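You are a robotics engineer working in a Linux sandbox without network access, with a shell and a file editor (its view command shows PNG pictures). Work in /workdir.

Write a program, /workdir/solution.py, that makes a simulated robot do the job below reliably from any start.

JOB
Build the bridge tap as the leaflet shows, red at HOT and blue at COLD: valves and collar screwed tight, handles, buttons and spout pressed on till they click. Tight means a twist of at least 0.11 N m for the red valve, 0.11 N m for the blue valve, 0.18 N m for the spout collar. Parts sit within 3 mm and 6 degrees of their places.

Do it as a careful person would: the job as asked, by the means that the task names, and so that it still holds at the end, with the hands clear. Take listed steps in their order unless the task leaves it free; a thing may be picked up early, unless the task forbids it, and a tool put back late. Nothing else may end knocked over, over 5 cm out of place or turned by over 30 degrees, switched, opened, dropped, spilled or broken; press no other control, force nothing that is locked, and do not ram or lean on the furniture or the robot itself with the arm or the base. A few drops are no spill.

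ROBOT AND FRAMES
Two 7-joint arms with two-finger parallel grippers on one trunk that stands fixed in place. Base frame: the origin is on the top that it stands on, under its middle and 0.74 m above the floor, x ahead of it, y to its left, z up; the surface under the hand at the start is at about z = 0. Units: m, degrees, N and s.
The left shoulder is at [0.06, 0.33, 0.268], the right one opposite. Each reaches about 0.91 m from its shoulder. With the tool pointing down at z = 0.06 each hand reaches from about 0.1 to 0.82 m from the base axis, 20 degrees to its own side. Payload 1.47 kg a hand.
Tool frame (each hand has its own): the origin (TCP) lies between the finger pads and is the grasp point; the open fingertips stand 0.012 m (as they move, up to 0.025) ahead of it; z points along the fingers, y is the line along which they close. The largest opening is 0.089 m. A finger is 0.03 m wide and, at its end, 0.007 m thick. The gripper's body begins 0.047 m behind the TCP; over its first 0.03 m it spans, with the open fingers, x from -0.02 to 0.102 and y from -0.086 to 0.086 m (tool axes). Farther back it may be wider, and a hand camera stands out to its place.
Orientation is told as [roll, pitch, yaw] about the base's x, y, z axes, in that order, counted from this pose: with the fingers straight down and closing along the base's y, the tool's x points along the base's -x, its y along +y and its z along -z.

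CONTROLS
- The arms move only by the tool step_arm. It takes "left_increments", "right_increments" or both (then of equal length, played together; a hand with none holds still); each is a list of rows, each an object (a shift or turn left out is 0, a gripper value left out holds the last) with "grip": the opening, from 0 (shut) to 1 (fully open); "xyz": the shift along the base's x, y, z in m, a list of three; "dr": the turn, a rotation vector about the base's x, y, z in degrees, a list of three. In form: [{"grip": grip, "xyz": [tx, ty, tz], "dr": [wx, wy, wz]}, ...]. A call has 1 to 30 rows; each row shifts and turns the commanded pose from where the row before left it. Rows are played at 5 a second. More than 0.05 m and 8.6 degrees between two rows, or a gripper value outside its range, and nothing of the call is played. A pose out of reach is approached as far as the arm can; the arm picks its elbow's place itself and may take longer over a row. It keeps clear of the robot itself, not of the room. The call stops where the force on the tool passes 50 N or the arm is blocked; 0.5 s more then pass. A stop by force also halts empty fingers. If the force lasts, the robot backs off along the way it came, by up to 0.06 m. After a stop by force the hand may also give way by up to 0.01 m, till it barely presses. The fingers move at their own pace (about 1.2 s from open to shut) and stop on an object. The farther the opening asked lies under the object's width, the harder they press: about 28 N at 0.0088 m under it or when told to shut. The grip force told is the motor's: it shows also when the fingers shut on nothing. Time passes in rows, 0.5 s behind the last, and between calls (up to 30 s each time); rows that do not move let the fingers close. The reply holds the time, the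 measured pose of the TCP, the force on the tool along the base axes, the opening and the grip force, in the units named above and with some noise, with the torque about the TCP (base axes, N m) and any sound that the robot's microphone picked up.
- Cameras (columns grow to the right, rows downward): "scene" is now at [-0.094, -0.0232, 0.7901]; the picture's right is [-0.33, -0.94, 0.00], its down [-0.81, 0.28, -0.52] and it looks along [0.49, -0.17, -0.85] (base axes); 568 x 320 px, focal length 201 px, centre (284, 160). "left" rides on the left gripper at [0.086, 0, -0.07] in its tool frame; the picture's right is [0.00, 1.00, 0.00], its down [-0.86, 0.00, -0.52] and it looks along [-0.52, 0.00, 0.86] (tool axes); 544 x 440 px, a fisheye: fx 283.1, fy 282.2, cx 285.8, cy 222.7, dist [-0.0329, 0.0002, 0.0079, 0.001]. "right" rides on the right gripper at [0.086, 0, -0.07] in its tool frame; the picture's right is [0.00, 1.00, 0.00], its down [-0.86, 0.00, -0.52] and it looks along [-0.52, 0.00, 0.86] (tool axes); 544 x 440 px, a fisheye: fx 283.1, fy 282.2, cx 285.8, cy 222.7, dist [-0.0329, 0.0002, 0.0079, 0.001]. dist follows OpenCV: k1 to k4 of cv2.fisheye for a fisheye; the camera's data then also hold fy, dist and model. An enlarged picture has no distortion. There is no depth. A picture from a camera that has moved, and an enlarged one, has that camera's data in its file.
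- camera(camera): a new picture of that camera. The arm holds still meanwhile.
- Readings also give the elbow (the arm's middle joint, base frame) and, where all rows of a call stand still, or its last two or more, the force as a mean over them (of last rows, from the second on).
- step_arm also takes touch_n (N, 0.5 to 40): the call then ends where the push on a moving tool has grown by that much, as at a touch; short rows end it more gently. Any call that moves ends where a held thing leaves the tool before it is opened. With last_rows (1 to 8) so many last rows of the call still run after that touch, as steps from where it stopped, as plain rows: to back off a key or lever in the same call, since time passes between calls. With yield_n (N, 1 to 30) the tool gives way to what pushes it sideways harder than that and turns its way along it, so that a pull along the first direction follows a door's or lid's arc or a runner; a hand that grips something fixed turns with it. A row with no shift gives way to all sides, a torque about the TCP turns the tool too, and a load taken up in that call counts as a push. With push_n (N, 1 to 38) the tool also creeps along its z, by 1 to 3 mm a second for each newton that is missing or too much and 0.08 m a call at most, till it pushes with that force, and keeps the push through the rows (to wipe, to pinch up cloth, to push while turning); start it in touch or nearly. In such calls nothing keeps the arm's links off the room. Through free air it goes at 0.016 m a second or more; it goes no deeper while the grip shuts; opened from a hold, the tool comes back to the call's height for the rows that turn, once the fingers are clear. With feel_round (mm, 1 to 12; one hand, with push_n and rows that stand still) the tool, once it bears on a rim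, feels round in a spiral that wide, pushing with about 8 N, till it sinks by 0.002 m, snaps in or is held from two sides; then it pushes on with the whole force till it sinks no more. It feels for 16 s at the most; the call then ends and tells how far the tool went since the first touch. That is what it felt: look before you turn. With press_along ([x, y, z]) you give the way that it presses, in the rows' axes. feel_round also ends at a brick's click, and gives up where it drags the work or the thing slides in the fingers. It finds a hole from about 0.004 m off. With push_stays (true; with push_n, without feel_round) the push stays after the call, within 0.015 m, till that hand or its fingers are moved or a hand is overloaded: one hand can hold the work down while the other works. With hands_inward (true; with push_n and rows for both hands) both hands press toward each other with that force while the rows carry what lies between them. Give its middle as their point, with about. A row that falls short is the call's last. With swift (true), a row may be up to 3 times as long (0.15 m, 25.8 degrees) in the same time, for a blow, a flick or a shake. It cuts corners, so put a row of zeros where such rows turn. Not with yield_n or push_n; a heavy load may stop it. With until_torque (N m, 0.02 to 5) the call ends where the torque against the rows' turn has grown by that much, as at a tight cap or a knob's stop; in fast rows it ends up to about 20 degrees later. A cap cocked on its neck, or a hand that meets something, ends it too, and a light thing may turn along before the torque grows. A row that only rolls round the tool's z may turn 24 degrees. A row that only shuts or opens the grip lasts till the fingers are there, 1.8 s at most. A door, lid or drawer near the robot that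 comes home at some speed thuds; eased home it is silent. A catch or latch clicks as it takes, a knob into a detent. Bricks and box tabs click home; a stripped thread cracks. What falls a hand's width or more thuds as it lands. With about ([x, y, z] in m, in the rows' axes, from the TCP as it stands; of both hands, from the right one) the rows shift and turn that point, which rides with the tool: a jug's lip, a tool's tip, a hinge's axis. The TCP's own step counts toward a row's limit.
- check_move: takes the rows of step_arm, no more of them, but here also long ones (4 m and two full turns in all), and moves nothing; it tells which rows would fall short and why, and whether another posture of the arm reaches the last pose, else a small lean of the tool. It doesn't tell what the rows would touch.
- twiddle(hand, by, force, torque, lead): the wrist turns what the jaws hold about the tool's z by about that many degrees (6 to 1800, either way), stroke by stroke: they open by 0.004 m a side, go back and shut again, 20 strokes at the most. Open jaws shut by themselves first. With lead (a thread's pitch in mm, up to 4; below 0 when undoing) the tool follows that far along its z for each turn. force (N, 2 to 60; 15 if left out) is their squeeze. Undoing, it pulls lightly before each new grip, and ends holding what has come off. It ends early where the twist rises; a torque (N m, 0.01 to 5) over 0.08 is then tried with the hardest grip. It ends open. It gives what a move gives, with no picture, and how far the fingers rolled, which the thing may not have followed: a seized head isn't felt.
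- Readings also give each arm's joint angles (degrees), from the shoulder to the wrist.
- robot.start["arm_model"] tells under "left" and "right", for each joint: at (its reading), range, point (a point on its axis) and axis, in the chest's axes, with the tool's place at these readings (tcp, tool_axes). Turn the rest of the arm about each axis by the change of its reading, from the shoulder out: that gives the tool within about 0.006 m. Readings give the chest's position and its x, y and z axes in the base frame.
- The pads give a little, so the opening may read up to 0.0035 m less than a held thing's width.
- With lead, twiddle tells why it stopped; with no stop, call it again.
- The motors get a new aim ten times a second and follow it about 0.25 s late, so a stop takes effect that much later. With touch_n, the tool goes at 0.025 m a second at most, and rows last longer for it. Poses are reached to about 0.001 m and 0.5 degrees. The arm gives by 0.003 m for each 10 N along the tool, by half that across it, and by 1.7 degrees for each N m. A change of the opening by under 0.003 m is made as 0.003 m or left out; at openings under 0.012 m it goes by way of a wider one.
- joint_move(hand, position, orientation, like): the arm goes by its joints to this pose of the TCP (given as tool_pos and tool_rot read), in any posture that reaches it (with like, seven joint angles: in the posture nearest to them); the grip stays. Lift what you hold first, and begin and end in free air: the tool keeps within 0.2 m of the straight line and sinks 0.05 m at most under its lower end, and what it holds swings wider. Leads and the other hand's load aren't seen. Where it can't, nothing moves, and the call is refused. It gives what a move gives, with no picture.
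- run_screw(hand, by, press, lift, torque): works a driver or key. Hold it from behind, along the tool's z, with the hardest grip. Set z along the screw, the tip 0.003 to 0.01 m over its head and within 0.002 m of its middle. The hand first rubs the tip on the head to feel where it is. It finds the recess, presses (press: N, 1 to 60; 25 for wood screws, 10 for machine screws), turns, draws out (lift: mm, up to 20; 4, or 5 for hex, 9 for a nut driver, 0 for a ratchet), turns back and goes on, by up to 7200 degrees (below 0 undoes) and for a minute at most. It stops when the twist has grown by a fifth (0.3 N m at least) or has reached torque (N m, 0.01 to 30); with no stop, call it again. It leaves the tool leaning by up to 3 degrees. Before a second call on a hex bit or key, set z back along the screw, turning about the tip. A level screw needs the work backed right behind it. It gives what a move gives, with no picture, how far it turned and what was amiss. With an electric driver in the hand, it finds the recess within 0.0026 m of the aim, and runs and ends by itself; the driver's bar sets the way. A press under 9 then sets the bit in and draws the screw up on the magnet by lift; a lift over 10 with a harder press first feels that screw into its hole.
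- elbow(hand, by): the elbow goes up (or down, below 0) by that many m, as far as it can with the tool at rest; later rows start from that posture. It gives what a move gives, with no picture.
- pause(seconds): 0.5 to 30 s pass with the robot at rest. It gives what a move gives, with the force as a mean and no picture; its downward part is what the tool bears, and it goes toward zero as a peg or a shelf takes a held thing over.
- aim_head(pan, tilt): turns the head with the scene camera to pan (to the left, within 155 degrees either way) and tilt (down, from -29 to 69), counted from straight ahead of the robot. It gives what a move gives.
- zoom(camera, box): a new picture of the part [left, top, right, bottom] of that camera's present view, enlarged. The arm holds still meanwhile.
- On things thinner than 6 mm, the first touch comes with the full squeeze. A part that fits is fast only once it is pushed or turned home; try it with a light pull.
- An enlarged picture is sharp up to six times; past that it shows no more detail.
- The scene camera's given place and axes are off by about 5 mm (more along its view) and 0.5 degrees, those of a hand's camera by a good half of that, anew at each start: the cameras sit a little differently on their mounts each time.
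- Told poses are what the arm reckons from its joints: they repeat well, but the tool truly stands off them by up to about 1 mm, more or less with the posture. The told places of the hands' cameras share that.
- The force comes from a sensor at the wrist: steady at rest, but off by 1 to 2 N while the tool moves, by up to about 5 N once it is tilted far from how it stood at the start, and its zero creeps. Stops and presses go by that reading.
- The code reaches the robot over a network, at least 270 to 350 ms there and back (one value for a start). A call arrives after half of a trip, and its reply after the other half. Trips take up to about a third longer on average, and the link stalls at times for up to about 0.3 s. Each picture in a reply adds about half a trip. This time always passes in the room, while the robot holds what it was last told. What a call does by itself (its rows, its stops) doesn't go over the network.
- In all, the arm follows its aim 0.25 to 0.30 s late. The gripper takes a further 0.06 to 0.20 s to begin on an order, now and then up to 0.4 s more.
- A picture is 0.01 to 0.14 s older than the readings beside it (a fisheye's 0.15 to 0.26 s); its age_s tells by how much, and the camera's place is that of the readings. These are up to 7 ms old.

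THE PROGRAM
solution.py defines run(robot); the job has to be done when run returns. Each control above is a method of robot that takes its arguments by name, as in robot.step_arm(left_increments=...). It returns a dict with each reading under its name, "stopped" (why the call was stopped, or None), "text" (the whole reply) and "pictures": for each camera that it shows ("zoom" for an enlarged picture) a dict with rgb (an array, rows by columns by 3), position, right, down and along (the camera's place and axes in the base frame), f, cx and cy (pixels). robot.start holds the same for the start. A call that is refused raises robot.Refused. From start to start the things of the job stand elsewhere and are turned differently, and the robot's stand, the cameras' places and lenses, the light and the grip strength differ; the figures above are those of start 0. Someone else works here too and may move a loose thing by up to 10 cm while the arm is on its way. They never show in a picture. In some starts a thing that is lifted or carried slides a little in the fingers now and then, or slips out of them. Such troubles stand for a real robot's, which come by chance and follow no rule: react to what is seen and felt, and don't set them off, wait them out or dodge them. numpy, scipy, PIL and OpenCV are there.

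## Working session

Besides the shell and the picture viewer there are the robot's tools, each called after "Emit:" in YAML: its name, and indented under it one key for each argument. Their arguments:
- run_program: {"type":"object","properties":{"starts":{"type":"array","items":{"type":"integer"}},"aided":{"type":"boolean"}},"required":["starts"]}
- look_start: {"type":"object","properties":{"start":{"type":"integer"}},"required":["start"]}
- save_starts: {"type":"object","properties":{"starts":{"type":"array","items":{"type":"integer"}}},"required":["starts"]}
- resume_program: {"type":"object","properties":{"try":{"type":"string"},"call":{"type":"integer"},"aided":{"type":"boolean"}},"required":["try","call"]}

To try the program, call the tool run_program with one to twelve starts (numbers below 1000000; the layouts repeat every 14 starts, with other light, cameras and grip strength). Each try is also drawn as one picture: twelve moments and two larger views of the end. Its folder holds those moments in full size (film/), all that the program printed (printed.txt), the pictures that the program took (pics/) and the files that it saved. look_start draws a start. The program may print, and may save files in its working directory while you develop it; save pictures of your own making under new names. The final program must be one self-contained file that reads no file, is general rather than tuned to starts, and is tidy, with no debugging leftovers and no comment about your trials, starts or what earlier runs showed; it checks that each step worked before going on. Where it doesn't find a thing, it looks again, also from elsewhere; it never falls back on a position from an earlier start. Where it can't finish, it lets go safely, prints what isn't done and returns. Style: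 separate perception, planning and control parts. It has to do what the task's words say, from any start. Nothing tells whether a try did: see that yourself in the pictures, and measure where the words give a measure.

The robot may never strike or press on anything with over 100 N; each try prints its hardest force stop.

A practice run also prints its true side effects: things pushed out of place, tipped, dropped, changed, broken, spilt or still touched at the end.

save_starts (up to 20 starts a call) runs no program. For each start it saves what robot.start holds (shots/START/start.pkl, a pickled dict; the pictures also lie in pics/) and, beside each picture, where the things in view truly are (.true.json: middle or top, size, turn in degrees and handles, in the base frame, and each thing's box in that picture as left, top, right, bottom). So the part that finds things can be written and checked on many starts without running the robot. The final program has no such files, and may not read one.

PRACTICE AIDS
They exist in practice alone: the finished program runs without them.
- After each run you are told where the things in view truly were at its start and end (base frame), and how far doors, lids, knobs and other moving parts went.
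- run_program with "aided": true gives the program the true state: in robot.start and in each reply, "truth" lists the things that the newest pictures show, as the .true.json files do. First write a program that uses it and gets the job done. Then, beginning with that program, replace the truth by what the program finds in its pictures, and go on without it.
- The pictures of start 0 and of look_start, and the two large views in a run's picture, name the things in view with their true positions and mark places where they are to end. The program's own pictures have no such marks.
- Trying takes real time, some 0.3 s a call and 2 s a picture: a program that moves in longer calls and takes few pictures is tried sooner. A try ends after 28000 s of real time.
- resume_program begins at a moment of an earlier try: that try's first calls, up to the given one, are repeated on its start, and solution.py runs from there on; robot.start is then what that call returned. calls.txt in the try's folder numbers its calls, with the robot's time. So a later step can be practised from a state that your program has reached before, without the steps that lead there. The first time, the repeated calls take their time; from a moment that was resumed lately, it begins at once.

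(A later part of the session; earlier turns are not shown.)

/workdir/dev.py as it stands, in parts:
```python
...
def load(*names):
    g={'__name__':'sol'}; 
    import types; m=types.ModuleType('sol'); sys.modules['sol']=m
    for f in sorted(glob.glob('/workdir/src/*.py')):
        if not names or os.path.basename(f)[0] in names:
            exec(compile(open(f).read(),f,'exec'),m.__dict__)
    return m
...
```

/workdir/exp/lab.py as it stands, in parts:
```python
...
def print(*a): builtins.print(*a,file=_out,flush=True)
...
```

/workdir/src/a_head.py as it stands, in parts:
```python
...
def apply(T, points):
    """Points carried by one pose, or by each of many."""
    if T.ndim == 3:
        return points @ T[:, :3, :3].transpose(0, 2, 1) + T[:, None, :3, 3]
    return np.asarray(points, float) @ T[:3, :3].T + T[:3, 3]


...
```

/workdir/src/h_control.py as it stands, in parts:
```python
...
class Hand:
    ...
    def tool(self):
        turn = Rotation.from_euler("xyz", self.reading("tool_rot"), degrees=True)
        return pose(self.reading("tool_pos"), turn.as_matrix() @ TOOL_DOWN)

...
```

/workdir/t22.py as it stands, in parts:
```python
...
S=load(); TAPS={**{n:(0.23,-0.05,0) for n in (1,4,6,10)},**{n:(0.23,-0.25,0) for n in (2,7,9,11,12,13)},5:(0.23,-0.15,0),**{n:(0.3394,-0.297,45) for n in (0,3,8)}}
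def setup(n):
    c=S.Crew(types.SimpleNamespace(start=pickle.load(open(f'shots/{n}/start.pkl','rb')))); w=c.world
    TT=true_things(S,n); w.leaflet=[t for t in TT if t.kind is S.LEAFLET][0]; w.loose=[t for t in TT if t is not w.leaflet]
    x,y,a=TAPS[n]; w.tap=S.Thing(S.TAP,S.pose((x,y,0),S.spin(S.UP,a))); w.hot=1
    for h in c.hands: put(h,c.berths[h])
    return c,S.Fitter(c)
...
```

```bash
cd /workdir && ls runs | tail -5; ls runs/*023_start1 | head -20; grep -n "=====" runs/*023_start1/out.txt; sed -n '/^1[0-9][0-9] /p' runs/*023_start1/moves.txt | cut -c1-250 | head -40
```

```text
021_start24
021_start25
021_start29
023_start1
023_start4
calls.txt
film
film.png
log.pkl
moves.txt
out.txt
pics
printed.txt
solution.py
10: 106.0 ===== red valve at HOT call 61
40: 359.9 ===== blue valve at COLD call 205
63: 586.6 ===== valve shroud at HOT call 342
76: 657.5 ===== valve shroud at COLD call 384
90: 715.3 ===== cross handle at HOT call 421
106: 790.0 ===== cross handle at COLD call 466
133: 967.0 ===== red index button at HOT call 575
149:1029.1 ===== blue index button at COLD call 619
168:1139.1 ===== nylon bush call 692
100 181.7 join r [ 39.   9.   7. 133.  -2.  39.   3.]  | [0.3695, -0.0105, 0.0822] [0.3, -0.2, -135.0] F [-0.6, -0.4, -0.8] M [0.07, -0.09, 0.0] 0.0273 27.4 [ 38.   9.   8. 133.  -2.  39.   3.]  
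101 182.8 step r (1, {})  | [0.3695, -0.0102, 0.0824] [0.2, -0.2, -135.0] F [-0.4, -0.2, -0.6] M [0.05, -0.05, 0.0] 0.0273 27.8 [ 38.   9.   8. 133.  -2.  39.   3.]  
103 184.9 step r (2, {'xyz': [0.0002, 0.0001, -0.0153], 'dr': [-0.1651, -0.1623, 0.0291]})  | [0.3704, -0.0104, 0.0518] [0.6, 0.1, -135.0] F [-0.5, -0.3, -0.6] M [0.04, -0.07, 0.0] 0.0273 27.6 [ 38.  13.   7. 134.  -4.  33.   4.]  
104 187.7 step r (8, {'xyz': [-0.0001, 0.0001, -0.0027], 'dr': [-0.0325, 0.0213, 0.0071]}) {'touch_n': 3} | [0.3696, -0.0096, 0.0315] [0.9, -0.3, -135.0] F [-0.3, -0.4, 0.3] M [0.04, -0.03, 0.0] 0.0273 28.1 [ 39.  16.   7. 134.  -6.  31.   6.]  stopp
105 189.2 step r (1, {'grip': 0.4426})  | [0.3696, -0.0096, 0.0314] [0.9, -0.3, -135.0] F [-0.1, -0.4, 0.0] M [0.07, -0.01, 0.0] 0.0389 0.0 [ 39.  16.   7. 134.  -6.  31.   6.]  
106 191.3 step r (6, {'xyz': [-0.0, 0.0, 0.0042], 'dr': [0.0, 0.0, 0.0]}) {'touch_n': 7} | [0.3692, -0.0096, 0.0566] [0.9, -0.3, -135.0] F [-0.1, -0.1, -0.1] M [0.01, -0.02, 0.0] 0.0389 0.1 [ 39.  12.   8. 133.  -4.  35.   5.]  
107 192.7 step r (2, {'xyz': [-0.0, 0.0001, 0.0125], 'dr': [0.0, 0.0, 0.0]})  | [0.369, -0.0094, 0.0814] [0.9, -0.3, -135.0] F [-0.2, -0.2, -0.4] M [0.03, -0.03, 0.0] 0.0389 0.0 [ 38.   9.   8. 133.  -4.  39.   4.]  
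108 194.5 step r (1, {'grip': 0.1802})  | [0.3689, -0.009, 0.0821] [0.9, -0.3, -135.0] F [-0.4, -0.2, -0.2] M [0.03, -0.05, 0.0] 0.016 0.2 [ 38.   9.   8. 133.  -4.  39.   4.]  
109 196.0 join r [ 38.   1.   9. 129.  -2.  50.   2.]  | [0.3688, -0.0091, 0.1507] [0.9, -0.2, -135.0] F [-0.2, 0.1, 0.0] M [-0.01, -0.03, 0.0] 0.016 0.1 [ 38.   1.   9. 129.  -1.  50.   2.]  
110 199.4 join r [ 53.  -5.  13. 130. -30.  70. 125.]  | [0.3135, -0.0277, 0.198] [0.2, 30.9, 135.1] F [0.3, -0.1, -0.4] M [-0.02, 0.02, -0.01] 0.016 0.1 [ 44.  -5.  21. 130. -29.  69. 124.]  
111 200.5 step r (1, {})  | [0.3134, -0.0277, 0.1978] [-0.2, 31.3, 135.0] F [0.3, 0.0, -0.2] M [-0.02, 0.02, -0.02] 0.016 0.1 [ 44.  -5.  21. 130. -30.  69. 124.]  
113 206.8 join r [ 37.  13.   9. 112.  -2.  70.   2.]  | [0.3754, -0.0062, 0.1501] [-0.1, -15.0, -134.8] F [-0.2, -0.1, -0.4] M [0.0, -0.01, 0.01] 0.016 0.0 [ 36.  13.  11. 112.  -2.  70.   2.]  
114 208.1 join r [ 38.  19.   9. 116.  -3.  60.   3.]  | [0.3746, -0.0062, 0.0817] [-0.1, -15.2, -134.9] F [-0.3, 0.1, -0.6] M [-0.03, -0.02, 0.01] 0.016 0.1 [ 36.  20.  11. 116.  -4.  60.   3.]  
115 209.2 step r (1, {})  | [0.3747, -0.006, 0.0818] [-0.1, -15.0, -134.9] F [0.0, 0.3, -0.5] M [-0.06, 0.01, 0.01] 0.016 0.0 [ 36.  19.  11. 116.  -4.  60.   3.]  
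116 210.9 step r (1, {'grip': 0.4482})  | [0.3747, -0.006, 0.0818] [-0.1, -15.1, -134.9] F [0.0, 0.3, -0.3] M [-0.05, 0.01, 0.01] 0.0399 0.2 [ 36.  19.  11. 116.  -4.  60.   3.]  
118 213.9 step r (1, {'xyz': [0.0032, 0.003, -0.0002], 'dr': [0.3155, -0.3513, -0.3634]})  | [0.3781, -0.0036, 0.0818] [0.0, -14.3, -135.4] F [-0.3, 0.0, -0.6] M [-0.01, -0.02, 0.0] 0.0399 0.0 [ 36.  20.  10. 116.  -4.  59.   4.]  
119 216.2 step r (7, {'xyz': [-0.0004, -0.0003, -0.0043], 'dr': [-0.0257, 0.0406, 0.0159]}) {'touch_n': 7} | [0.3751, -0.0057, 0.0507] [-0.1, -14.8, -135.4] F [-0.6, 0.1, -0.4] M [-0.04, -0.07, 0.03] 0.0399 0.1 [ 36.  23.  10. 117.  -4.  55.   4.]  
120 217.2 step r (1, {'xyz': [0.0001, 0.0001, 0.0012], 'dr': [0.103, -0.1393, 0.1365]})  | [0.3758, -0.0059, 0.0519] [-0.1, -14.7, -135.4] F [-0.3, 0.1, -0.5] M [-0.03, -0.02, 0.01] 0.0399 0.0 [ 36.  23.  10. 117.  -4.  56.   4.]  
121 218.3 step r (1, {'xyz': [-0.0006, 0.0003, -0.0], 'dr': [0.0327, -0.0682, 0.1365]})  | [0.3747, -0.0055, 0.0521] [-0.1, -14.7, -134.8] F [-0.3, 0.3, -0.5] M [-0.06, -0.02, 0.02] 0.0399 0.0 [ 36.  23.  10. 117.  -4.  56.   4.]  
122 219.4 step r (1, {'xyz': [0.0005, -0.0001, -0.0002], 'dr': [0.0331, -0.068, -0.4635]})  | [0.3749, -0.0056, 0.0521] [-0.1, -14.7, -135.4] F [0.0, 0.1, -0.6] M [-0.04, 0.02, 0.0] 0.0399 0.1 [ 36.  23.  10. 117.  -4.  56.   4.]  
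123 221.3 step r (5, {'xyz': [-0.0003, -0.0004, -0.004], 'dr': [0.0065, -0.0136, 0.0273]}) {'touch_n': 7} | [0.3737, -0.0076, 0.0317] [0.0, -14.8, -135.3] F [-0.2, 0.4, -0.6] M [-0.07, -0.01, 0.02] 0.0399 0.1 [ 36.  25.  10. 118.  -5.  53.   5.]  
124 222.8 step r (1, {'grip': 0.0})  | [0.3739, -0.0071, 0.0321] [0.0, -14.7, -135.4] F [-0.1, 0.2, -0.4] M [-0.04, -0.01, 0.01] 0.0275 28.0 [ 36.  25.  10. 118.  -5.  53.   5.]  
125 224.7 step r (5, {'xyz': [0.0, 0.0, 0.01], 'dr': [0.0, 0.0, 0.0]})  | [0.3737, -0.0073, 0.0823] [0.0, -14.6, -135.3] F [0.3, 0.4, -1.4] M [-0.05, 0.05, 0.01] 0.0275 28.5 [ 35.  19.  11. 117.  -4.  59.   4.]  
127 228.1 join r [ 34.   8.  12. 102.  -1.  85.   2.]  | [0.374, -0.0076, 0.2492] [0.0, -14.5, -135.3] F [0.0, 0.0, -1.2] M [-0.03, 0.01, 0.0] 0.0275 27.7 [ 34.   8.  12. 103.  -1.  84.   2.]  
128 230.6 join r [ 23.  10.  15. 113.  28.  91. -68.]  | [0.2808, -0.0038, 0.2153] [-43.0, 12.1, -85.2] F [-0.2, -0.6, -1.5] M [0.08, 0.07, -0.06] 0.0275 27.7 [ 28.  10.  10. 112.  29.  92. -69.]  
129 233.0 join r [  12.   11.   18.  123.   57.   98. -139.]  | [0.2486, 0.0291, 0.2498] [0.4, 75.8, -30.7] F [0.0, -1.3, -2.3] M [0.19, 0.22, -0.17] 0.0273 27.8 [  13.   11.   18.  123.   57.   98. -139.]  
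130 234.3 join r [  14.   20.   18.  124.   55.   91. -145.]  | [0.2485, 0.029, 0.1804] [0.4, 75.8, -30.6] F [-0.1, -1.5, -2.2] M [0.18, 0.2, -0.22] 0.0273 27.7 [  14.   20.   18.  124.   55.   91. -145.]  
131 235.3 step r (1, {})  | [0.2485, 0.0289, 0.1808] [0.4, 75.7, -30.6] F [-0.1, -1.8, -2.0] M [0.17, 0.18, -0.24] 0.0273 27.9 [  14.   20.   18.  124.   55.   91. -145.]  
132 236.8 step r (3, {'xyz': [0.0, 0.0, -0.004], 'dr': [0.0, 0.0, 0.0]}) {'touch_n': 5} | [0.2487, 0.0292, 0.1683] [0.4, 75.8, -30.6] F [-0.2, -1.3, -1.9] M [0.15, 0.16, -0.19] 0.0273 27.8 [  14.   22.   17.  124.   55.   90. -146.]  
134 239.0 step r (2, {'xyz': [-0.0026, 0.0012, -0.0063], 'dr': [0.2373, 0.4139, 0.0017]})  | [0.2433, 0.0317, 0.156] [1.0, 76.6, -30.0] F [-0.3, -1.6, -2.1] M [0.17, 0.18, -0.22] 0.0273 27.9 [  14.   23.   18.  124.   55.   89. -148.]  
135 240.1 step r (1, {'xyz': [0.0003, -0.0001, -0.0002], 'dr': [-0.0527, 0.2093, -0.0128]})  | [0.2432, 0.0315, 0.1563] [0.8, 76.7, -30.1] F [-0.2, -1.8, -2.3] M [0.2, 0.22, -0.25] 0.0273 27.9 [  14.   23.   18.  124.   55.   89. -148.]  
136 241.2 step r (1, {'xyz': [0.0004, 0.0001, -0.0005], 'dr': [-0.0629, 0.0996, -0.1073]})  | [0.2443, 0.031, 0.155] [-0.1, 77.1, -31.0] F [0.0, -1.7, -1.9] M [0.16, 0.16, -0.23] 0.0273 28.0 [  14.   24.   18.  124.   55.   89. -148.]  
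138 243.3 step r (1, {'xyz': [-0.0008, 0.0003, 0.0012], 'dr': [-0.1669, -0.4208, 0.0006]})  | [0.2431, 0.0315, 0.1566] [0.8, 76.6, -30.2] F [0.1, -1.6, -2.0] M [0.17, 0.2, -0.21] 0.0273 28.1 [  14.   23.   18.  124.   55.   89. -148.]  
139 244.4 step r (1, {'xyz': [0.0004, -0.0002, -0.0004], 'dr': [-0.0889, 0.1139, 0.0765]})  | [0.243, 0.0316, 0.1559] [-1.3, 76.4, -32.2] F [-0.1, -1.6, -2.1] M [0.18, 0.2, -0.21] 0.0273 28.1 [  15.   23.   18.  124.   55.   88. -147.]  
140 245.5 step r (1, {'xyz': [0.0005, -0.0003, 0.0003], 'dr': [0.434, 0.0313, 0.034]})  | [0.2442, 0.0315, 0.157] [0.9, 76.6, -30.0] F [-0.3, -1.8, -2.1] M [0.18, 0.18, -0.25] 0.0273 28.2 [  14.   23.   18.  124.   55.   89. -148.]  
141 248.4 step r (8, {'xyz': [0.0, 0.0, -0.0028], 'dr': [0.0, 0.0, 0.0]}) {'touch_n': 4} | [0.2443, 0.0313, 0.1358] [0.7, 76.6, -30.2] F [0.1, -1.7, -0.8] M [0.15, 0.2, -0.2] 0.0273 27.8 [  15.   26.   18.  124.   55.   87. -150.]  stopped in row 8 (
142 249.9 step r (1, {'grip': 0.4482})  | [0.2443, 0.0313, 0.1358] [0.7, 76.6, -30.2] F [0.0, -1.6, -1.4] M [0.17, 0.19, -0.2] 0.0399 0.1 [  15.   26.   18.  124.   55.   87. -150.]  
143 252.0 step r (6, {'xyz': [0.0022, -0.0013, 0.0033], 'dr': [0.0, 0.0, 0.0]}) {'touch_n': 7} | [0.2575, 0.0231, 0.1557] [0.8, 76.6, -30.2] F [-0.1, -1.8, -1.6] M [0.19, 0.21, -0.25] 0.0399 0.0 [  13.   24.   17.  122.   54.   90. -148.]  
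144 253.2 step r (2, {'xyz': [0.0066, -0.004, 0.0098], 'dr': [0.0, 0.0, 0.0]})  | [0.2704, 0.015, 0.1751] [0.7, 76.6, -30.2] F [-0.1, -1.7, -1.8] M [0.19, 0.23, -0.22] 0.0399 0.2 [  12.   23.   17.  121.   53.   93. -146.]  
146 255.9 join r [  20.   -7.   -2.  118.   21.  102. -139.]  | [0.3136, -0.1485, 0.283] [-6.3, 39.1, -26.4] F [-0.2, -0.3, -0.9] M [0.07, 0.07, -0.03] 0.0399 0.0 [  13.   -7.    5.  118.   22.  102. -140.]  
```

```bash
cd /workdir && export OMP_NUM_THREADS=1 OPENBLAS_NUM_THREADS=1; cat jm.py; python3 jm.py 023 | cut -c1-200 | head -40; grep -n "REFUSED" runs/023_*/out.txt | cut -c1-260 | head -5
```

```text
import re,sys,glob,numpy as np,pickle
from dev import *
S=load()
np.set_printoptions(precision=2,suppress=True,linewidth=200)
st=pickle.load(open('shots/1/start.pkl','rb'))
arms={s[0]:S.Arm(st['arm_model'][s],S.pose(st['chest position'],np.transpose(st['chest axes']))) for s in S.HANDS}
rows=[]
for f in sorted(sum([glob.glob('runs/%s*/moves.txt'%a) for a in sys.argv[1:]],[])):
    for l in open(f):
        p=l.split()
        if p[2]!='join': continue
        b=re.findall(r'\[([^\]]*)\]',l); like=np.array(b[0].split(),float); got=np.array(b[5].split(),float)
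        rows.append((f,p[0],p[3],like,got))
pickle.dump(rows,open('jm.pkl','wb'))
print(len(rows))
for f,n,h,like,got in rows:
    d=np.abs(like-got).max()
    if d>15 or like[1]<-70:
        a=arms[h]; F=a.frames([like,got]); el=[S.apply(F[k,3],a.points[3]) for k in (0,1)]; wr=S.apply(F[0,5],a.points[5])
        print('BAD' if d>15 else 'ok ',f[5:17],n,h,like,got if d>15 else '','elbow',el[0],el[1] if d>15 else '','wrist',wr)
444
ok  023_start1/m 56 r [  77.  -77.  -62.  137.  -38.  121. -132.]  elbow [ 0.04 -0.61  0.36]  wrist [ 0.34 -0.45  0.45]
ok  023_start1/m 59 r [  91.  -84.  -41.  140.  -30.  143. -151.]  elbow [ 0.1  -0.62  0.34]  wrist [ 0.28 -0.38  0.53]
BAD 023_start1/m 79 r [ 30. -84. -19. 139.  15.  67. -35.] [-35. -64. -12. 133.  58. 105. -75.] elbow [-0.18 -0.49  0.35] [-0.14 -0.2   0.44] wrist [ 0.07 -0.45  0.59]
ok  023_start1/m 84 r [ -6. -72.  -4. 105.  60. 112. -36.]  elbow [-0.2  -0.31  0.41]  wrist [-0.08 -0.34  0.74]
ok  023_start1/m 85 r [  2. -74.  -2.  98.  60. 114. -27.]  elbow [-0.21 -0.34  0.4 ]  wrist [-0.14 -0.35  0.74]
ok  023_start1/m 86 r [  9. -76.   0.  91.  61. 116. -17.]  elbow [-0.21 -0.37  0.39]  wrist [-0.19 -0.37  0.74]
ok  023_start1/m 87 r [ 16. -78.   2.  84.  62. 118.  -8.]  elbow [-0.21 -0.4   0.38]  wrist [-0.25 -0.4   0.73]
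ok  023_start1/m 88 r [ 16. -78.  11.  82.  53. 117. -17.]  elbow [-0.21 -0.4   0.38]  wrist [-0.28 -0.35  0.72]
BAD 023_start1/m 89 r [ 16. -78.  21.  79.  44. 116. -26.] [ 71. -38.  55.  82. -16. 101.  20.] elbow [-0.21 -0.39  0.38] [-0.03 -0.46  0.52] wrist [-0.32 -0.3   0.7 ]
BAD 023_start1/m 90 r [ 16. -78.  30.  77.  36. 115. -36.] [ 60. -33.  68.  79. -21. 108.  10.] elbow [-0.21 -0.38  0.37] [-0.05 -0.43  0.52] wrist [-0.35 -0.25  0.67]
BAD 023_start1/m 91 r [ 13. -80.  37.  81.  34. 112. -27.] [ 51. -32.  73.  82. -21. 105.  18.] elbow [-0.22 -0.36  0.36] [-0.07 -0.41  0.52] wrist [-0.35 -0.19  0.64]
BAD 023_start1/m 92 r [ 10. -82.  43.  85.  32. 108. -19.] [ 41. -33.  78.  86. -19. 102.  24.] elbow [-0.23 -0.34  0.35] [-0.09 -0.39  0.52] wrist [-0.34 -0.13  0.6 ]
BAD 023_start1/m 231 l [ 41. -49. -10. 127. -64.  64. -54.] [102. -65. -23. 126. -96. 112. -47.] elbow [-0.08  0.46  0.5 ] [0.13 0.57 0.44] wrist [0.2  0.29 0.64]
BAD 023_start4/m 61 r [ 36. -51.  11.  98. -10.  72.  42.] [ 75. -46.   6.  95. -42.  85.  64.] elbow [-0.1  -0.44  0.49] [ 0.01 -0.5   0.51] wrist [ 0.01 -0.27  0.78]
ok  023_start4/m 63 r [ 67. -71.  24.  78.  17.  23.  13.]  elbow [-0.06 -0.56  0.41]  wrist [-0.2  -0.55  0.73]
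ok  023_start4/m 66 r [  0. -76. 111. 100.  13.  78.  40.]  elbow [-0.23 -0.28  0.32]  wrist [-0.28  0.05  0.2 ]
ok  023_start4/m 67 r [-17. -95.  99. 114.   7.  79.  97.]  elbow [-0.2  -0.2   0.23]  wrist [-0.03  0.11  0.19]
ok  023_start4/m 89 r [  4. -89.  94.  86.  -5. 103.  84.]  elbow [-0.24 -0.3   0.27]  wrist [-0.36  0.03  0.25]
ok  023_start4/m 90 r [ 29. -83.  88.  71. -17. 116.  69.]  elbow [-0.22 -0.43  0.31]  wrist [-0.52 -0.25  0.34]
BAD 023_start4/m 91 r [ 46. -82.  50.  86.   2. 122.  75.] [ 66. -42.  80.  84. -22. 130. 114.] elbow [-0.17 -0.51  0.34] [-0.06 -0.48  0.49] wrist [-0.4  -0.38  0.57]
BAD 023_start4/m 92 r [ 63. -82.  13. 102.  21. 127.  80.] [118. -61.  28. 104.  -1. 118. 129.] elbow [-0.08 -0.58  0.36] [ 0.15 -0.55  0.45] wrist [-0.13 -0.5   0.7 ]
ok  023_start4/m 150 r [ 51. -75. -31. 136. -41. 126.   6.]  elbow [-0.09 -0.56  0.39]  wrist [ 0.19 -0.46  0.58]
ok  023_start4/m 151 r [ 72. -88. -24. 158. -44. 135. 143.]  elbow [-0.01 -0.61  0.33]  wrist [ 0.16 -0.36  0.5 ]
ok  023_start4/m 157 r [ 61. -81. -30. 143. -42. 131.  54.]  elbow [-0.05 -0.59  0.36]  wrist [ 0.19 -0.43  0.55]
ok  023_start4/m 158 r [ 45. -71. -34. 128. -40. 123. -38.]  elbow [-0.11 -0.54  0.4 ]  wrist [ 0.18 -0.5   0.6 ]
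ok  023_start4/m 161 l [  16.  -83.  -69.  118.  -46.  124. -121.]  elbow [-0.2   0.46  0.32]  wrist [-0.01  0.73  0.43]
BAD 023_start4/m 200 l [ 83. -95.   9. 139. -28. 128.  64.] [ 72.  80. 172. 140.  28. 128. -92.] elbow [0.02 0.62 0.29] [0.14 0.06 0.37] wrist [-0.01  0.44  0.59]
ok  023_start4/m 423 r [ 51. -75. -31. 136. -41. 126.   6.]  elbow [-0.09 -0.56  0.39]  wrist [ 0.19 -0.46  0.58]
ok  023_start4/m 424 r [ 72. -88. -24. 158. -44. 135. 143.]  elbow [-0.01 -0.61  0.33]  wrist [ 0.16 -0.36  0.5 ]
runs/023_start1/out.txt:16: 139.3 REFUSED joint_move was refused: it found no way there; nothing moved
runs/023_start1/out.txt:17: 164.6 REFUSED joint_move was refused: it found no way there; nothing moved
runs/023_start1/out.txt:50: 435.0 REFUSED joint_move was refused: it found no way there; nothing moved
```

```bash
cd /workdir && sed -n 1,32p runs/023_start4/out.txt | cut -c1-200; python3 - <<'E'
import pickle
s=pickle.load(open('shots/0/start.pkl','rb'))
print(s['arm_model']['right']['range'])
E
cat lay.py | head -30
```

```text
  27.0 mount [-0.9 -0.0 3.0][-0.0 -0.0 0.1] 0.96
  60.8 mount [0.9 1.6 3.5][-0.1 -0.0 -0.0] 0.93
  60.8 fixtures ('[231.6 -50.3]', np.float64(-0.0), 1) [543.0 -71.1]
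  60.8  view (4, 5, 6, 7) 1.8s spout block 1.65, valve block 1.77, spout 0.46, spout collar 1.84, valve shroud 1.82, valve shroud 1.77, cross handle 1.54, red button 1.89, cross handle 1.53, red valve
  60.8  view (11, 12, 13, 14) 0.9s spout 1.61, valve shroud 1.81, valve shroud 1.72, red button 1.83, nylon bush 1.69 | missing 
  60.8 ===== red valve at HOT call 41
  79.9  view 15 0.9s valve block 1.89, red valve 1.68 | missing 
  79.9  plan [120.9 173.2 12.1] right direct cost 3.4 gap 39.8 lean 0/90 1.1s
  87.2  view 16 1.1s red valve 1.73 | missing 
 100.8   held 17 [0.1 0.0 0.5][0.3 -0.4 0.0] 0.74
 100.8  picked gap 0.0276 27.6
 124.5   held 18 [0.1 0.0 0.2][0.0 0.4 0.1] 0.71
 124.5   align 18 [-0.5 -2.1] -> [231.1 37.6] yaw -0.02 rise 0.0 share 0.65
 129.7   held 19 [-0.0 -0.0 -0.0][0.1 -0.1 0.0] 0.71
 129.7   align 19 [0.2 -0.1] -> [231.3 37.4] yaw -0.03 rise 0.0 share 0.59
 136.2    stopped 78 stopped in row 8 (right hand): the force on the tool changed by as much as was asked; the commanded pose now lies on the row's line, as far along as the tool got
 156.7  release foot [229.9 39.1 105.8] F [-1.  -0.5  2.9]
 161.5   align 20 [0.2 0.0] -> [231.5 37.5] yaw -0.03 rise 0.0 share 0.48
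 161.5   on_seat 20 [0.0 0.0 -5.1][-0.2 0.1 -4.9] 0.27
 161.5 TROUBLE the red valve at HOT is not on its seat ['install', 'bring', 'insert', 'check'] call 85
 190.1  view 21 1.8s valve block 1.83, cross handle 1.58, blue valve 1.55, blue button 0.52, valve shroud 0.17 | missing ['red valve']
 198.4  view (22, 23, 24, 25) 2.6s valve block 1.77, cross handle 1.55, blue valve 1.64, cross handle 1.54, red button 1.80, blue button 1.75 | missing ['red valve']
 216.4  view (26, 27, 28, 29) 3.5s valve block 1.71, cross handle 1.54, cross handle 1.54, blue valve 1.54, blue button 1.74, red button 1.67, nylon bush 0.51, valve shroud 0.25, red button 0.20 | mis
 228.1  view 30 0.6s valve shroud 1.86, nylon bush 1.85 | missing ['red valve', 'red index button']
 243.8  view (31, 32, 33, 34) 1.8s spout 1.73, valve shroud 1.82, spout collar 1.76, valve shroud 1.69, red button 1.68, nylon bush 1.60 | missing ['red valve']
 261.0  view 35 0.5s  | missing ['red valve']
 272.4  view (36, 37, 38, 39) 2.1s valve block 1.76, cross handle 1.57, cross handle 1.59, blue valve 1.65, blue button 1.68, valve shroud 0.23 | missing ['red valve']
 292.7  view (40, 41, 42, 43) 1.1s spout block 1.42, spout 1.66 | missing ['red valve']
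 308.7  view 44 0.5s  | missing ['red valve']
 320.1  view (45, 46, 47, 48) 1.5s blue button 1.77, valve shroud 0.26, valve shroud 0.24, spout collar 0.10 | missing ['red valve']
 331.0  view (49, 50, 51, 52) 2.0s valve block 1.69, blue valve 1.65, cross handle 1.55, cross handle 1.54, blue button 1.74 | missing ['red valve']
 342.6  view 53 0.4s  | missing ['red valve']
[[-175.0, 175.0], [-116.0, 118.0], [-175.0, 175.0], [-3.0, 181.0], [-175.0, 175.0], [-95.0, 178.0], [-175.0, 175.0]]
import json,glob,pickle
for s in range(14):
    T={}
    for f in glob.glob(f'shots/{s}/pics/*.true.json'):
        for t in json.load(open(f))['things']:
            T[(t['name'],tuple(t.get('centre',t.get('top'))))]=t
    d=pickle.load(open(f'shots/{s}/start.pkl','rb'))
    print('---',s,d['left_tool_pos'],d['right_tool_pos'],d['head pan, tilt'],d['chest position'], d['pictures']['scene']['position'])
    for k,t in sorted(T.items()):
        print('  ',k[0],k[1],t['size'],t['yaw'],t['tilt'],t['foot_top_z'],{a:b for a,b in t.items() if a not in('name','centre','size','yaw','tilt','foot_top_z','box')})
```

View /workdir/runs/023_start1/film.png

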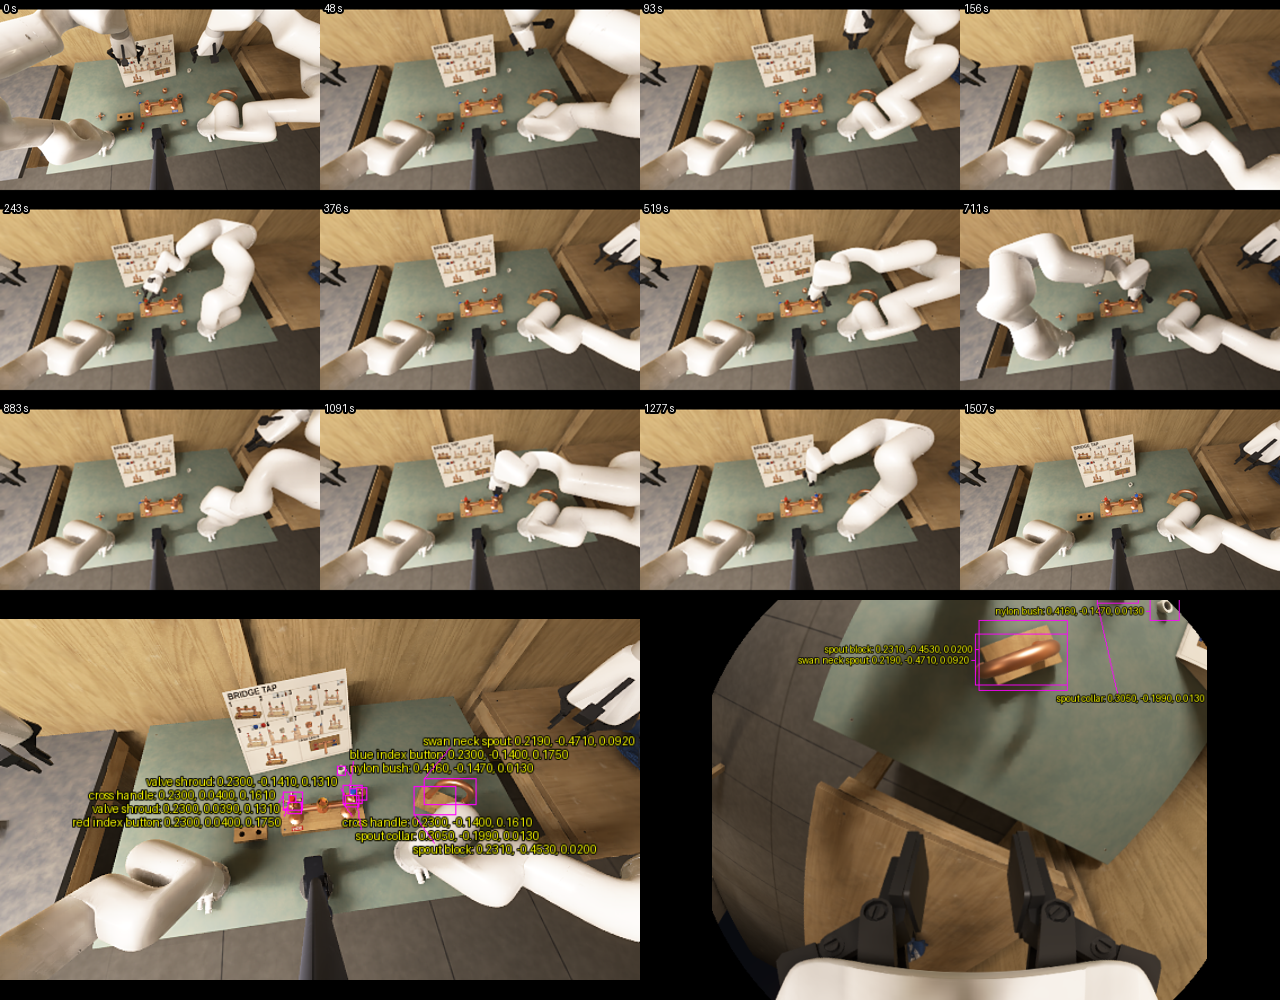

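```bash
cd /workdir && export OMP_NUM_THREADS=1 OPENBLAS_NUM_THREADS=1; cat > t23.py <<'E'
from t22 import *
ims=[]
for n in range(14):
    c,f=setup(n); w=c.world
    im=np.full((330,330,3),255,np.uint8)
    P=lambda p:(int(165-p[1]*190),int(215-p[0]*190))
    T=w.table; cs=[S.apply(T.place,(a*T.half[0],b*T.half[1],0)) for a,b in ((1,1),(1,-1),(-1,-1),(-1,1))]
    cv2.polylines(im,[np.array([P(p) for p in cs])],True,(0,0,0))
    for t in w.things:
        col={'red valve':(0,0,255),'blue valve':(255,0,0)}.get(t.kind.name,(0,140,0) if t.kind in S.PARTS else (160,160,160))
        pts=np.array([P(p) for p in S.apply(t.place,t.kind.shape.cloud)]); cv2.polylines(im,[cv2.convexHull(pts)],True,col)
    for h in c.hands:
        cv2.circle(im,P(h.arm.shoulder),12,(0,0,0)); cv2.line(im,P(h.arm.shoulder),P(h.arm.tool([c.berths[h]])[0][:3,3]),(255,0,255))
    cv2.circle(im,P((0,0)),10,(0,0,0)); cv2.putText(im,str(n),(5,20),0,0.6,(0,0,0),1)
    ims.append(im); print(n,[np.round(c.berths[h]).astype(int) for h in c.hands],2*T.half)
ims+=[ims[0]*0+255]
cv2.imwrite('m.png',np.vstack([np.hstack(ims[k:k+5]) for k in (0,5,10)]))
E
python3 t23.py
```

```text
0 [array([105, -44,  34, 116,  23, 102, 151]), array([-60, -32,   0, 118,   0,  94,   0])] [0.86 1.42]
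1 [array([  28,  -51,  -38,  115,  -30,  107, -142]), array([  36,  -67,  -38,  113,  -42,  121, -126])] [0.82 1.38]
2 [array([  28,  -64,  -28,  123,  -28,  115, -132]), array([-61, -33,  -9, 118,  -5,  95,   6])] [0.83 1.4 ]
3 [array([102, -46,  35, 116,  25, 103, 149]), array([-59, -33, -11, 118,  -6,  95,   7])] [0.85 1.43]
4 [array([  33,  -65,  -39,  113,  -40,  119, -128]), array([  29,  -62,  -39,  114,  -38,  116, -131])] [0.83 1.39]
5 [array([  22,  -68,  -28,  122,  -31,  119, -125]), array([101, -54,  22, 125,  18, 107, 150])] [0.83 1.4 ]
6 [array([   9,  -69,  -28,  122,  -31,  120, -124]), array([  35,  -65,  -39,  113,  -41,  119, -127])] [0.84 1.39]
7 [array([  29,  -44,  -34,  116,  -23,  102, -151]), array([-75, -32,   0, 118,   0,  94,   0])] [0.83 1.4 ]
8 [array([ 82, -58,  39, 114,  35, 112, 135]), array([-61, -33,  -9, 118,  -5,  95,   6])] [0.86 1.43]
9 [array([  22,  -61,  -27,  124,  -25,  113, -137]), array([ -31,  -44,  -34,  116,  -23,  102, -151])] [0.84 1.41]
10 [array([  54,  -68,  -38,  112,  -43,  123, -124]), array([  28,  -61,  -39,  114,  -38,  115, -132])] [0.84 1.4 ]
11 [array([  33,  -66,  -28,  123,  -29,  118, -128]), array([-60, -32,   0, 118,   0,  94,   0])] [0.85 1.42]
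12 [array([  18,  -59,  -26,  124,  -24,  111, -140]), array([ -31,  -44,  -34,  116,  -23,  102, -151])] [0.84 1.38]
13 [array([  18,  -66,  -28,  123,  -29,  117, -129]), array([-46, -33,  -9, 118,  -5,  95,   6])] [0.84 1.38]
```

View /workdir/m.png

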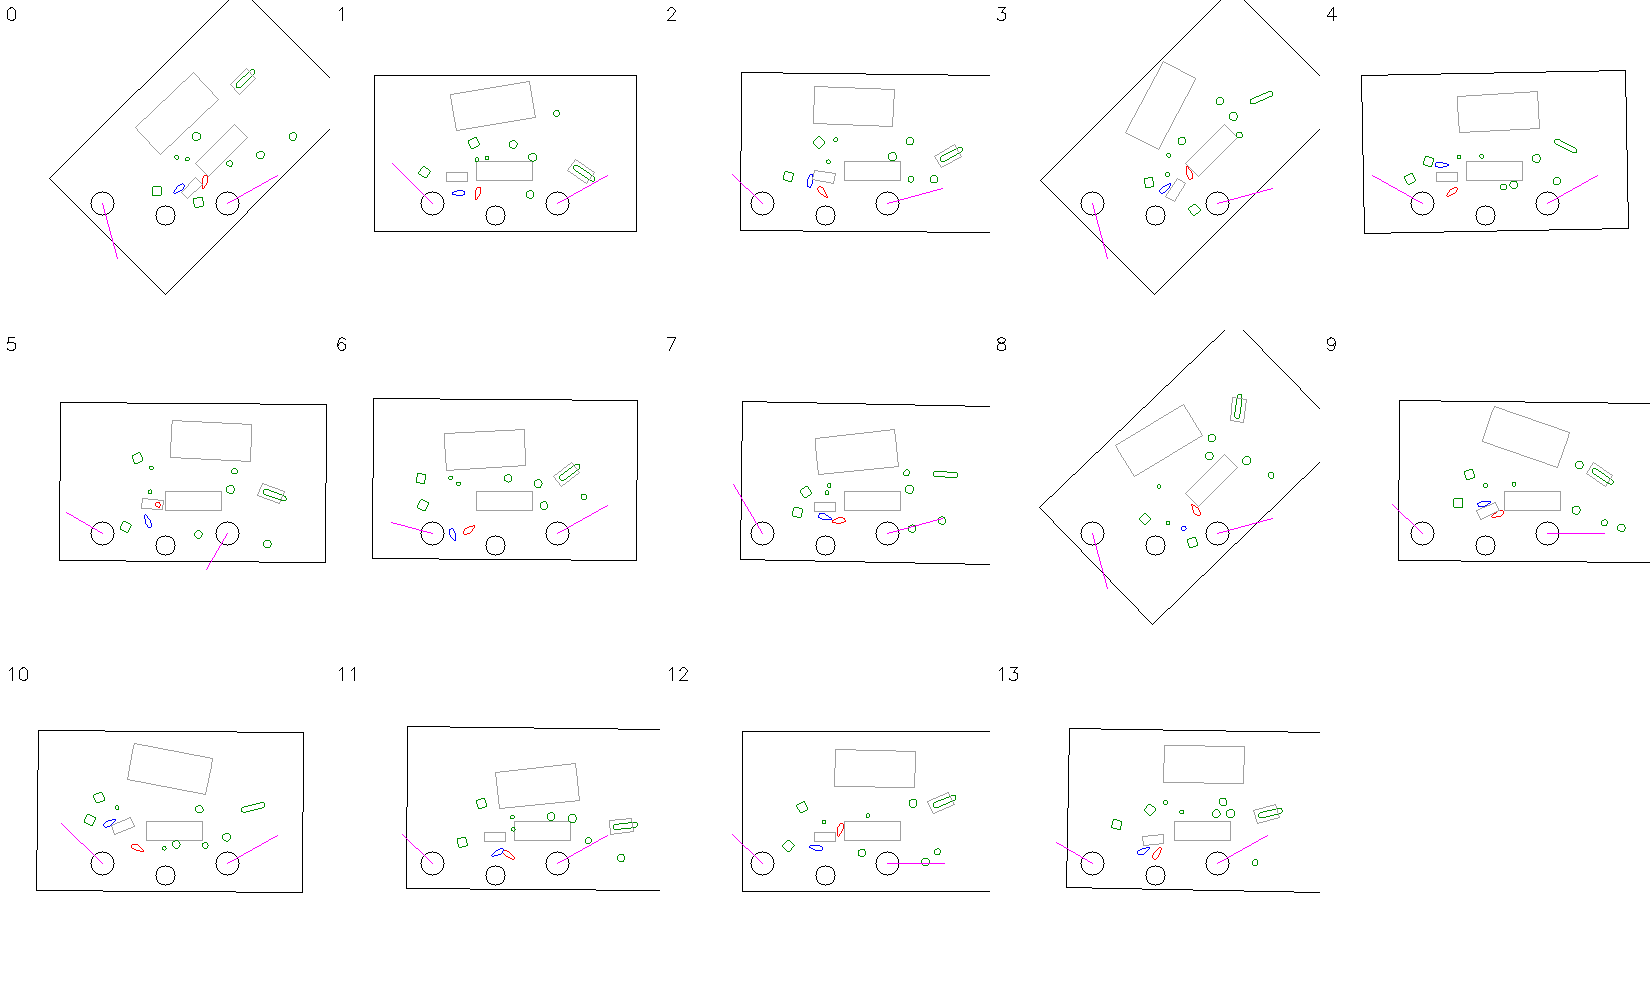

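```bash
cd /workdir && sed -n '/^7[2-9] /p;/^8[0-2] /p' runs/023_start4/moves.txt | cut -c1-215; grep -n "held\|align\|release\|on_seat" runs/023_start1/out.txt | cut -c1-110 | awk -F: '{print $2}' | head -70
```

```text
72 128.6 step r (1, {'xyz': [0.0001, -0.0, 0.0004], 'dr': [0.013, 0.0114, 0.0013]})  | [0.2146, 0.0482, 0.1526] [117.0, 90.0, -93.4] F [-0.2, -0.4, -0.2] M [-0.02, 0.29, 0.2] 0.0276 28.1 [-17. -96. 102. 113.   8.  7
73 129.7 step r (1, {'xyz': [-0.0002, -0.0008, -0.0008], 'dr': [0.013, 0.0114, 0.1013]})  | [0.2143, 0.0473, 0.1514] [119.7, 89.9, -90.7] F [-0.1, -0.1, -0.3] M [-0.03, 0.29, 0.14] 0.0276 27.8 [-17. -96. 102. 113.  
75 131.5 step r (1, {'xyz': [0.0003, -0.0, 0.0004], 'dr': [0.0626, -0.0503, -0.0]})  | [0.2144, 0.0473, 0.1526] [-62.9, 89.7, 86.8] F [-0.4, -0.3, -0.3] M [-0.03, 0.28, 0.2] 0.0276 28.0 [-17. -96. 102. 113.   9.  79
76 132.6 step r (1, {'xyz': [0.0002, -0.0, -0.0008], 'dr': [-0.3369, -0.0321, -0.1002]})  | [0.2155, 0.0471, 0.151] [108.1, 89.9, -102.3] F [-0.2, -0.1, -0.3] M [-0.02, 0.28, 0.15] 0.0276 28.1 [-17. -96. 102. 113.  
77 133.6 step r (1, {'xyz': [-0.0009, 0.0002, 0.0008], 'dr': [0.0603, -0.0704, -0.0]})  | [0.2144, 0.0474, 0.1518] [97.8, 90.0, -112.5] F [-0.4, -0.2, -0.4] M [-0.03, 0.28, 0.19] 0.0276 27.6 [-17. -96. 102. 113.   8
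78 136.2 step r (8, {'xyz': [0.0, 0.0, -0.0027], 'dr': [0.0, 0.0, 0.0]}) {'touch_n': 4} | [0.2132, 0.0489, 0.1348] [51.8, 90.0, -158.3] F [1.2, 2.3, -1.1] M [0.02, 0.24, 0.22] 0.0276 28.6 [-18. -97. 103. 112.  10.  
79 154.1 step r (3, {}) {'push_n': 8, 'feel_round': 4} | [0.2137, 0.0503, 0.1302] [168.3, 89.0, -46.0] F [-2.4, -2.5, 8.9] M [0.01, 0.18, 0.14] 0.0276 28.2 [-22. -98. 103. 107.   9.  84. 100.]  
80 155.2 step r (1, {'xyz': [0.0, 0.0, -0.0002], 'dr': [0.0, 0.0, 0.0]}) {'touch_n': 4} | [0.2137, 0.0504, 0.1302] [168.2, 89.0, -46.1] F [-2.5, -2.6, 9.2] M [0.02, 0.21, 0.17] 0.0276 27.7 [-22. -98. 103. 107.   9. 
81 156.7 step r (3, {'xyz': [-0.0003, -0.0003, 0.0029]})  | [0.2137, 0.0503, 0.1303] [167.1, 89.1, -47.2] F [-1.0, -0.5, 2.9] M [-0.01, 0.25, 0.21] 0.0276 28.0 [-22. -98. 103. 107.   9.  84. 100.]  
82 158.1 step r (1, {'grip': 0.4482})  | [0.214, 0.0493, 0.1301] [172.2, 89.0, -42.3] F [-1.6, -2.3, 2.8] M [-0.06, 0.22, 0.14] 0.0397 0.1 [-22. -98. 103. 107.   9.  84. 100.]  
 130.9   held 27 [-1.1 -0.1 0.9][0.5 0.1 0.1] 0.72
 182.8   held 28 [-0.0 -0.1 -0.2][0.4 0.1 0.1] 0.67
 187.7  release foot [351.4 -28.1 12.2] F [-0.3 -0.4  0.3]
 224.7   held 31 [-0.3 -0.2 0.5][0.6 -0.9 0.1] 0.79
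 236.8   held 32 [1.1 0.1 -3.5][-1.3 -0.9 0.2] 0.65
 236.8   align 32 [-2.5 1.3] -> [227.9 41.0] yaw -0.14 rise -0.0 share 0.71
 241.2   held 33 [-0.3 0.0 0.2][-0.7 0.1 0.1] 0.64
 241.2   align 33 [-0.2 -0.2] -> [227.8 40.8] yaw -0.13 rise -0.0 share 0.74
 248.4  release foot [228.6 40.8 106.6] F [ 0.1 -1.7 -0.8]
 253.2   align 34 [-0.3 0.1] -> [227.4 40.9] yaw -0.13 rise -0.0 share 0.53
 253.2   on_seat 34 [0.0 0.0 -0.6][-0.1 0.1 45.9] 0.66
 271.5   align 35 [2.8 -1.6] -> [230.3 39.3] yaw -0.13 rise -0.0 share 0.57
 271.5   on_seat 35 [0.0 -0.1 -0.2][0.1 -0.0 48.5] 0.75
 359.9   align 36 [-0.9 0.3] -> [229.4 39.6] yaw -0.11 rise -0.0 share 0.54
 359.9   on_seat 36 [-0.0 0.0 -0.2][-0.2 -0.1 46.4] 0.60
 431.5   held 41 [0.0 0.3 0.1][-1.3 -0.3 0.1] 0.64
 456.0   held 42 [-0.1 -0.0 1.2][0.8 0.6 0.2] 0.66
 456.0   align 42 [1.2 -0.8] -> [230.2 -141.1] yaw -0.11 rise -0.0 share 0.50
 460.3   held 43 [0.0 0.0 -0.0][-0.2 0.0 0.1] 0.62
 460.3   align 43 [-0.2 0.1] -> [230.0 -141.1] yaw -0.11 rise 0.0 share 0.54
 466.8  release foot [230.5 -140.4 106.8] F [ 0.   0.1 -0.1]
 471.5   align 44 [-0.6 0.1] -> [229.4 -141.0] yaw -0.11 rise 0.0 share 0.59
 471.5   on_seat 44 [0.0 0.0 -0.2][0.0 0.1 20.8] 0.70
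 488.1   align 45 [0.7 0.9] -> [230.1 -140.1] yaw -0.11 rise -0.0 share 0.59
 488.1   on_seat 45 [0.0 0.1 -0.3][-0.1 0.2 23.3] 0.74
 586.6   align 46 [-1.8 0.2] -> [228.3 -140.0] yaw -0.11 rise -0.0 share 0.60
 586.6   on_seat 46 [0.0 -0.1 0.5][0.1 0.1 21.9] 0.75
 632.6   held 49 [0.1 0.0 -0.1][0.0 -0.3 0.0] 0.78
 639.7   held 50 [0.5 -0.0 0.8][-0.0 1.9 -0.0] 0.67
 639.7   align 50 [1.5 0.3] -> [230.1 40.3] yaw -0.11 rise -0.0 share 0.75
 643.7   held 51 [-0.1 -0.0 -0.2][-0.0 -0.6 -0.0] 0.69
 643.7   align 51 [0.0 -0.0] -> [230.2 40.3] yaw -0.12 rise -0.0 share 0.74
 652.6  release foot [230.5 39.6 115.0] F [1.5 0.8 3. ]
 657.5   align 52 [-0.2 -0.1] -> [230.0 40.2] yaw -0.12 rise -0.0 share 0.53
 657.5   on_seat 52 [-0.0 -0.1 0.8][0.4 -0.0 -0.0] 0.63
 690.4   held 55 [-0.3 0.0 -0.2][-0.0 -0.4 0.0] 0.82
 698.1   held 56 [0.1 0.0 -0.1][-0.0 0.0 0.0] 0.81
 698.1   align 56 [0.1 -0.1] -> [229.7 -140.0] yaw -0.11 rise -0.0 share 0.72
 701.3   held 57 [0.0 0.0 -0.0][-0.0 -0.1 0.0] 0.81
 701.3   align 57 [0.1 -0.1] -> [229.9 -140.1] yaw -0.10 rise -0.1 share 0.69
 710.6  release foot [229.8 -140.6 115.1] F [0.3 0.  0.7]
 715.3   align 58 [-0.0 0.3] -> [229.8 -139.8] yaw -0.10 rise -0.0 share 0.56
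 715.3   on_seat 58 [0.0 -0.1 -1.3][0.3 0.0 -0.0] 0.65
 746.9   held 61 [0.3 -0.1 -0.2][0.3 0.0 -0.2] 0.85
 753.8   held 62 [0.1 -0.0 -0.1][0.1 0.0 0.1] 0.82
 753.8   align 62 [0.3 -0.9] -> [230.4 39.3] yaw -0.11 rise -0.0 share 0.57
 758.3   held 63 [0.0 -0.0 -0.0][0.1 -0.1 0.0] 0.80
 758.3   align 63 [0.0 0.0] -> [230.4 39.3] yaw -0.11 rise -0.0 share 0.52
 772.1    stopped 453 stopped in row 3 (left hand)
 785.0  release foot [230.3 39.8 149.4] F [ 2.5 -2.7  0.7]
 790.0   align 64 [-0.1 0.1] -> [230.3 39.5] yaw -0.11 rise -0.0 share 0.58
 790.0   on_seat 64 [0.0 -0.1 -0.0][0.2 0.2 0.2] 0.64
 923.9   held 85 [0.6 -0.0 0.1][0.0 0.5 -0.2] 0.92
 934.1   held 86 [-0.1 0.0 0.0][0.1 -0.1 0.0] 0.88
 934.1   align 86 [-0.6 1.9] -> [229.4 -138.7] yaw -0.11 rise -0.0 share 0.53
 938.6   held 87 [-0.0 -0.0 0.0][-0.0 0.1 0.0] 0.88
 938.6   align 87 [-0.2 -1.0] -> [229.1 -139.6] yaw -0.12 rise 0.0 share 0.51
 962.2  release foot [229.3 -139.5 148.6] F [0.2 2.4 1.5]
 967.0   align 88 [0.0 1.1] -> [229.1 -138.6] yaw -0.12 rise -0.0 share 0.68
 967.0   on_seat 88 [-0.2 -0.1 -0.6][0.4 -0.2 -0.1] 0.63
 998.5   held 92 [-0.5 -0.0 1.6][0.0 -1.5 0.0] 0.64
1005.1   held 93 [-0.4 0.1 0.1][-0.0 -1.9 -0.0] 0.83
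1005.1   align 93 [-1.6 -0.4] -> [228.0 41.1] yaw -0.12 rise 0.0 share 0.71
1009.2   held 94 [-0.4 -0.0 0.4][-0.0 3.2 0.0] 0.57
1009.2   align 94 [0.1 -0.2] -> [228.0 40.9] yaw -0.13 rise -0.0 share 0.74
1024.5  release foot [226.2 40.0 165.1] F [ 0.2  3.  -1.4]
1029.1   align 95 [-0.3 0.1] -> [227.7 41.0] yaw -0.14 rise 0.0 share 0.73
1029.1   on_seat 95 [-0.0 -0.1 -0.9][0.1 -0.0 -0.0] 0.86
1059.8   held 98 [-0.6 -0.1 1.3][0.0 -1.4 0.0] 0.71
1068.5   held 99 [0.1 0.1 -0.0][0.1 0.4 -0.0] 0.69
```

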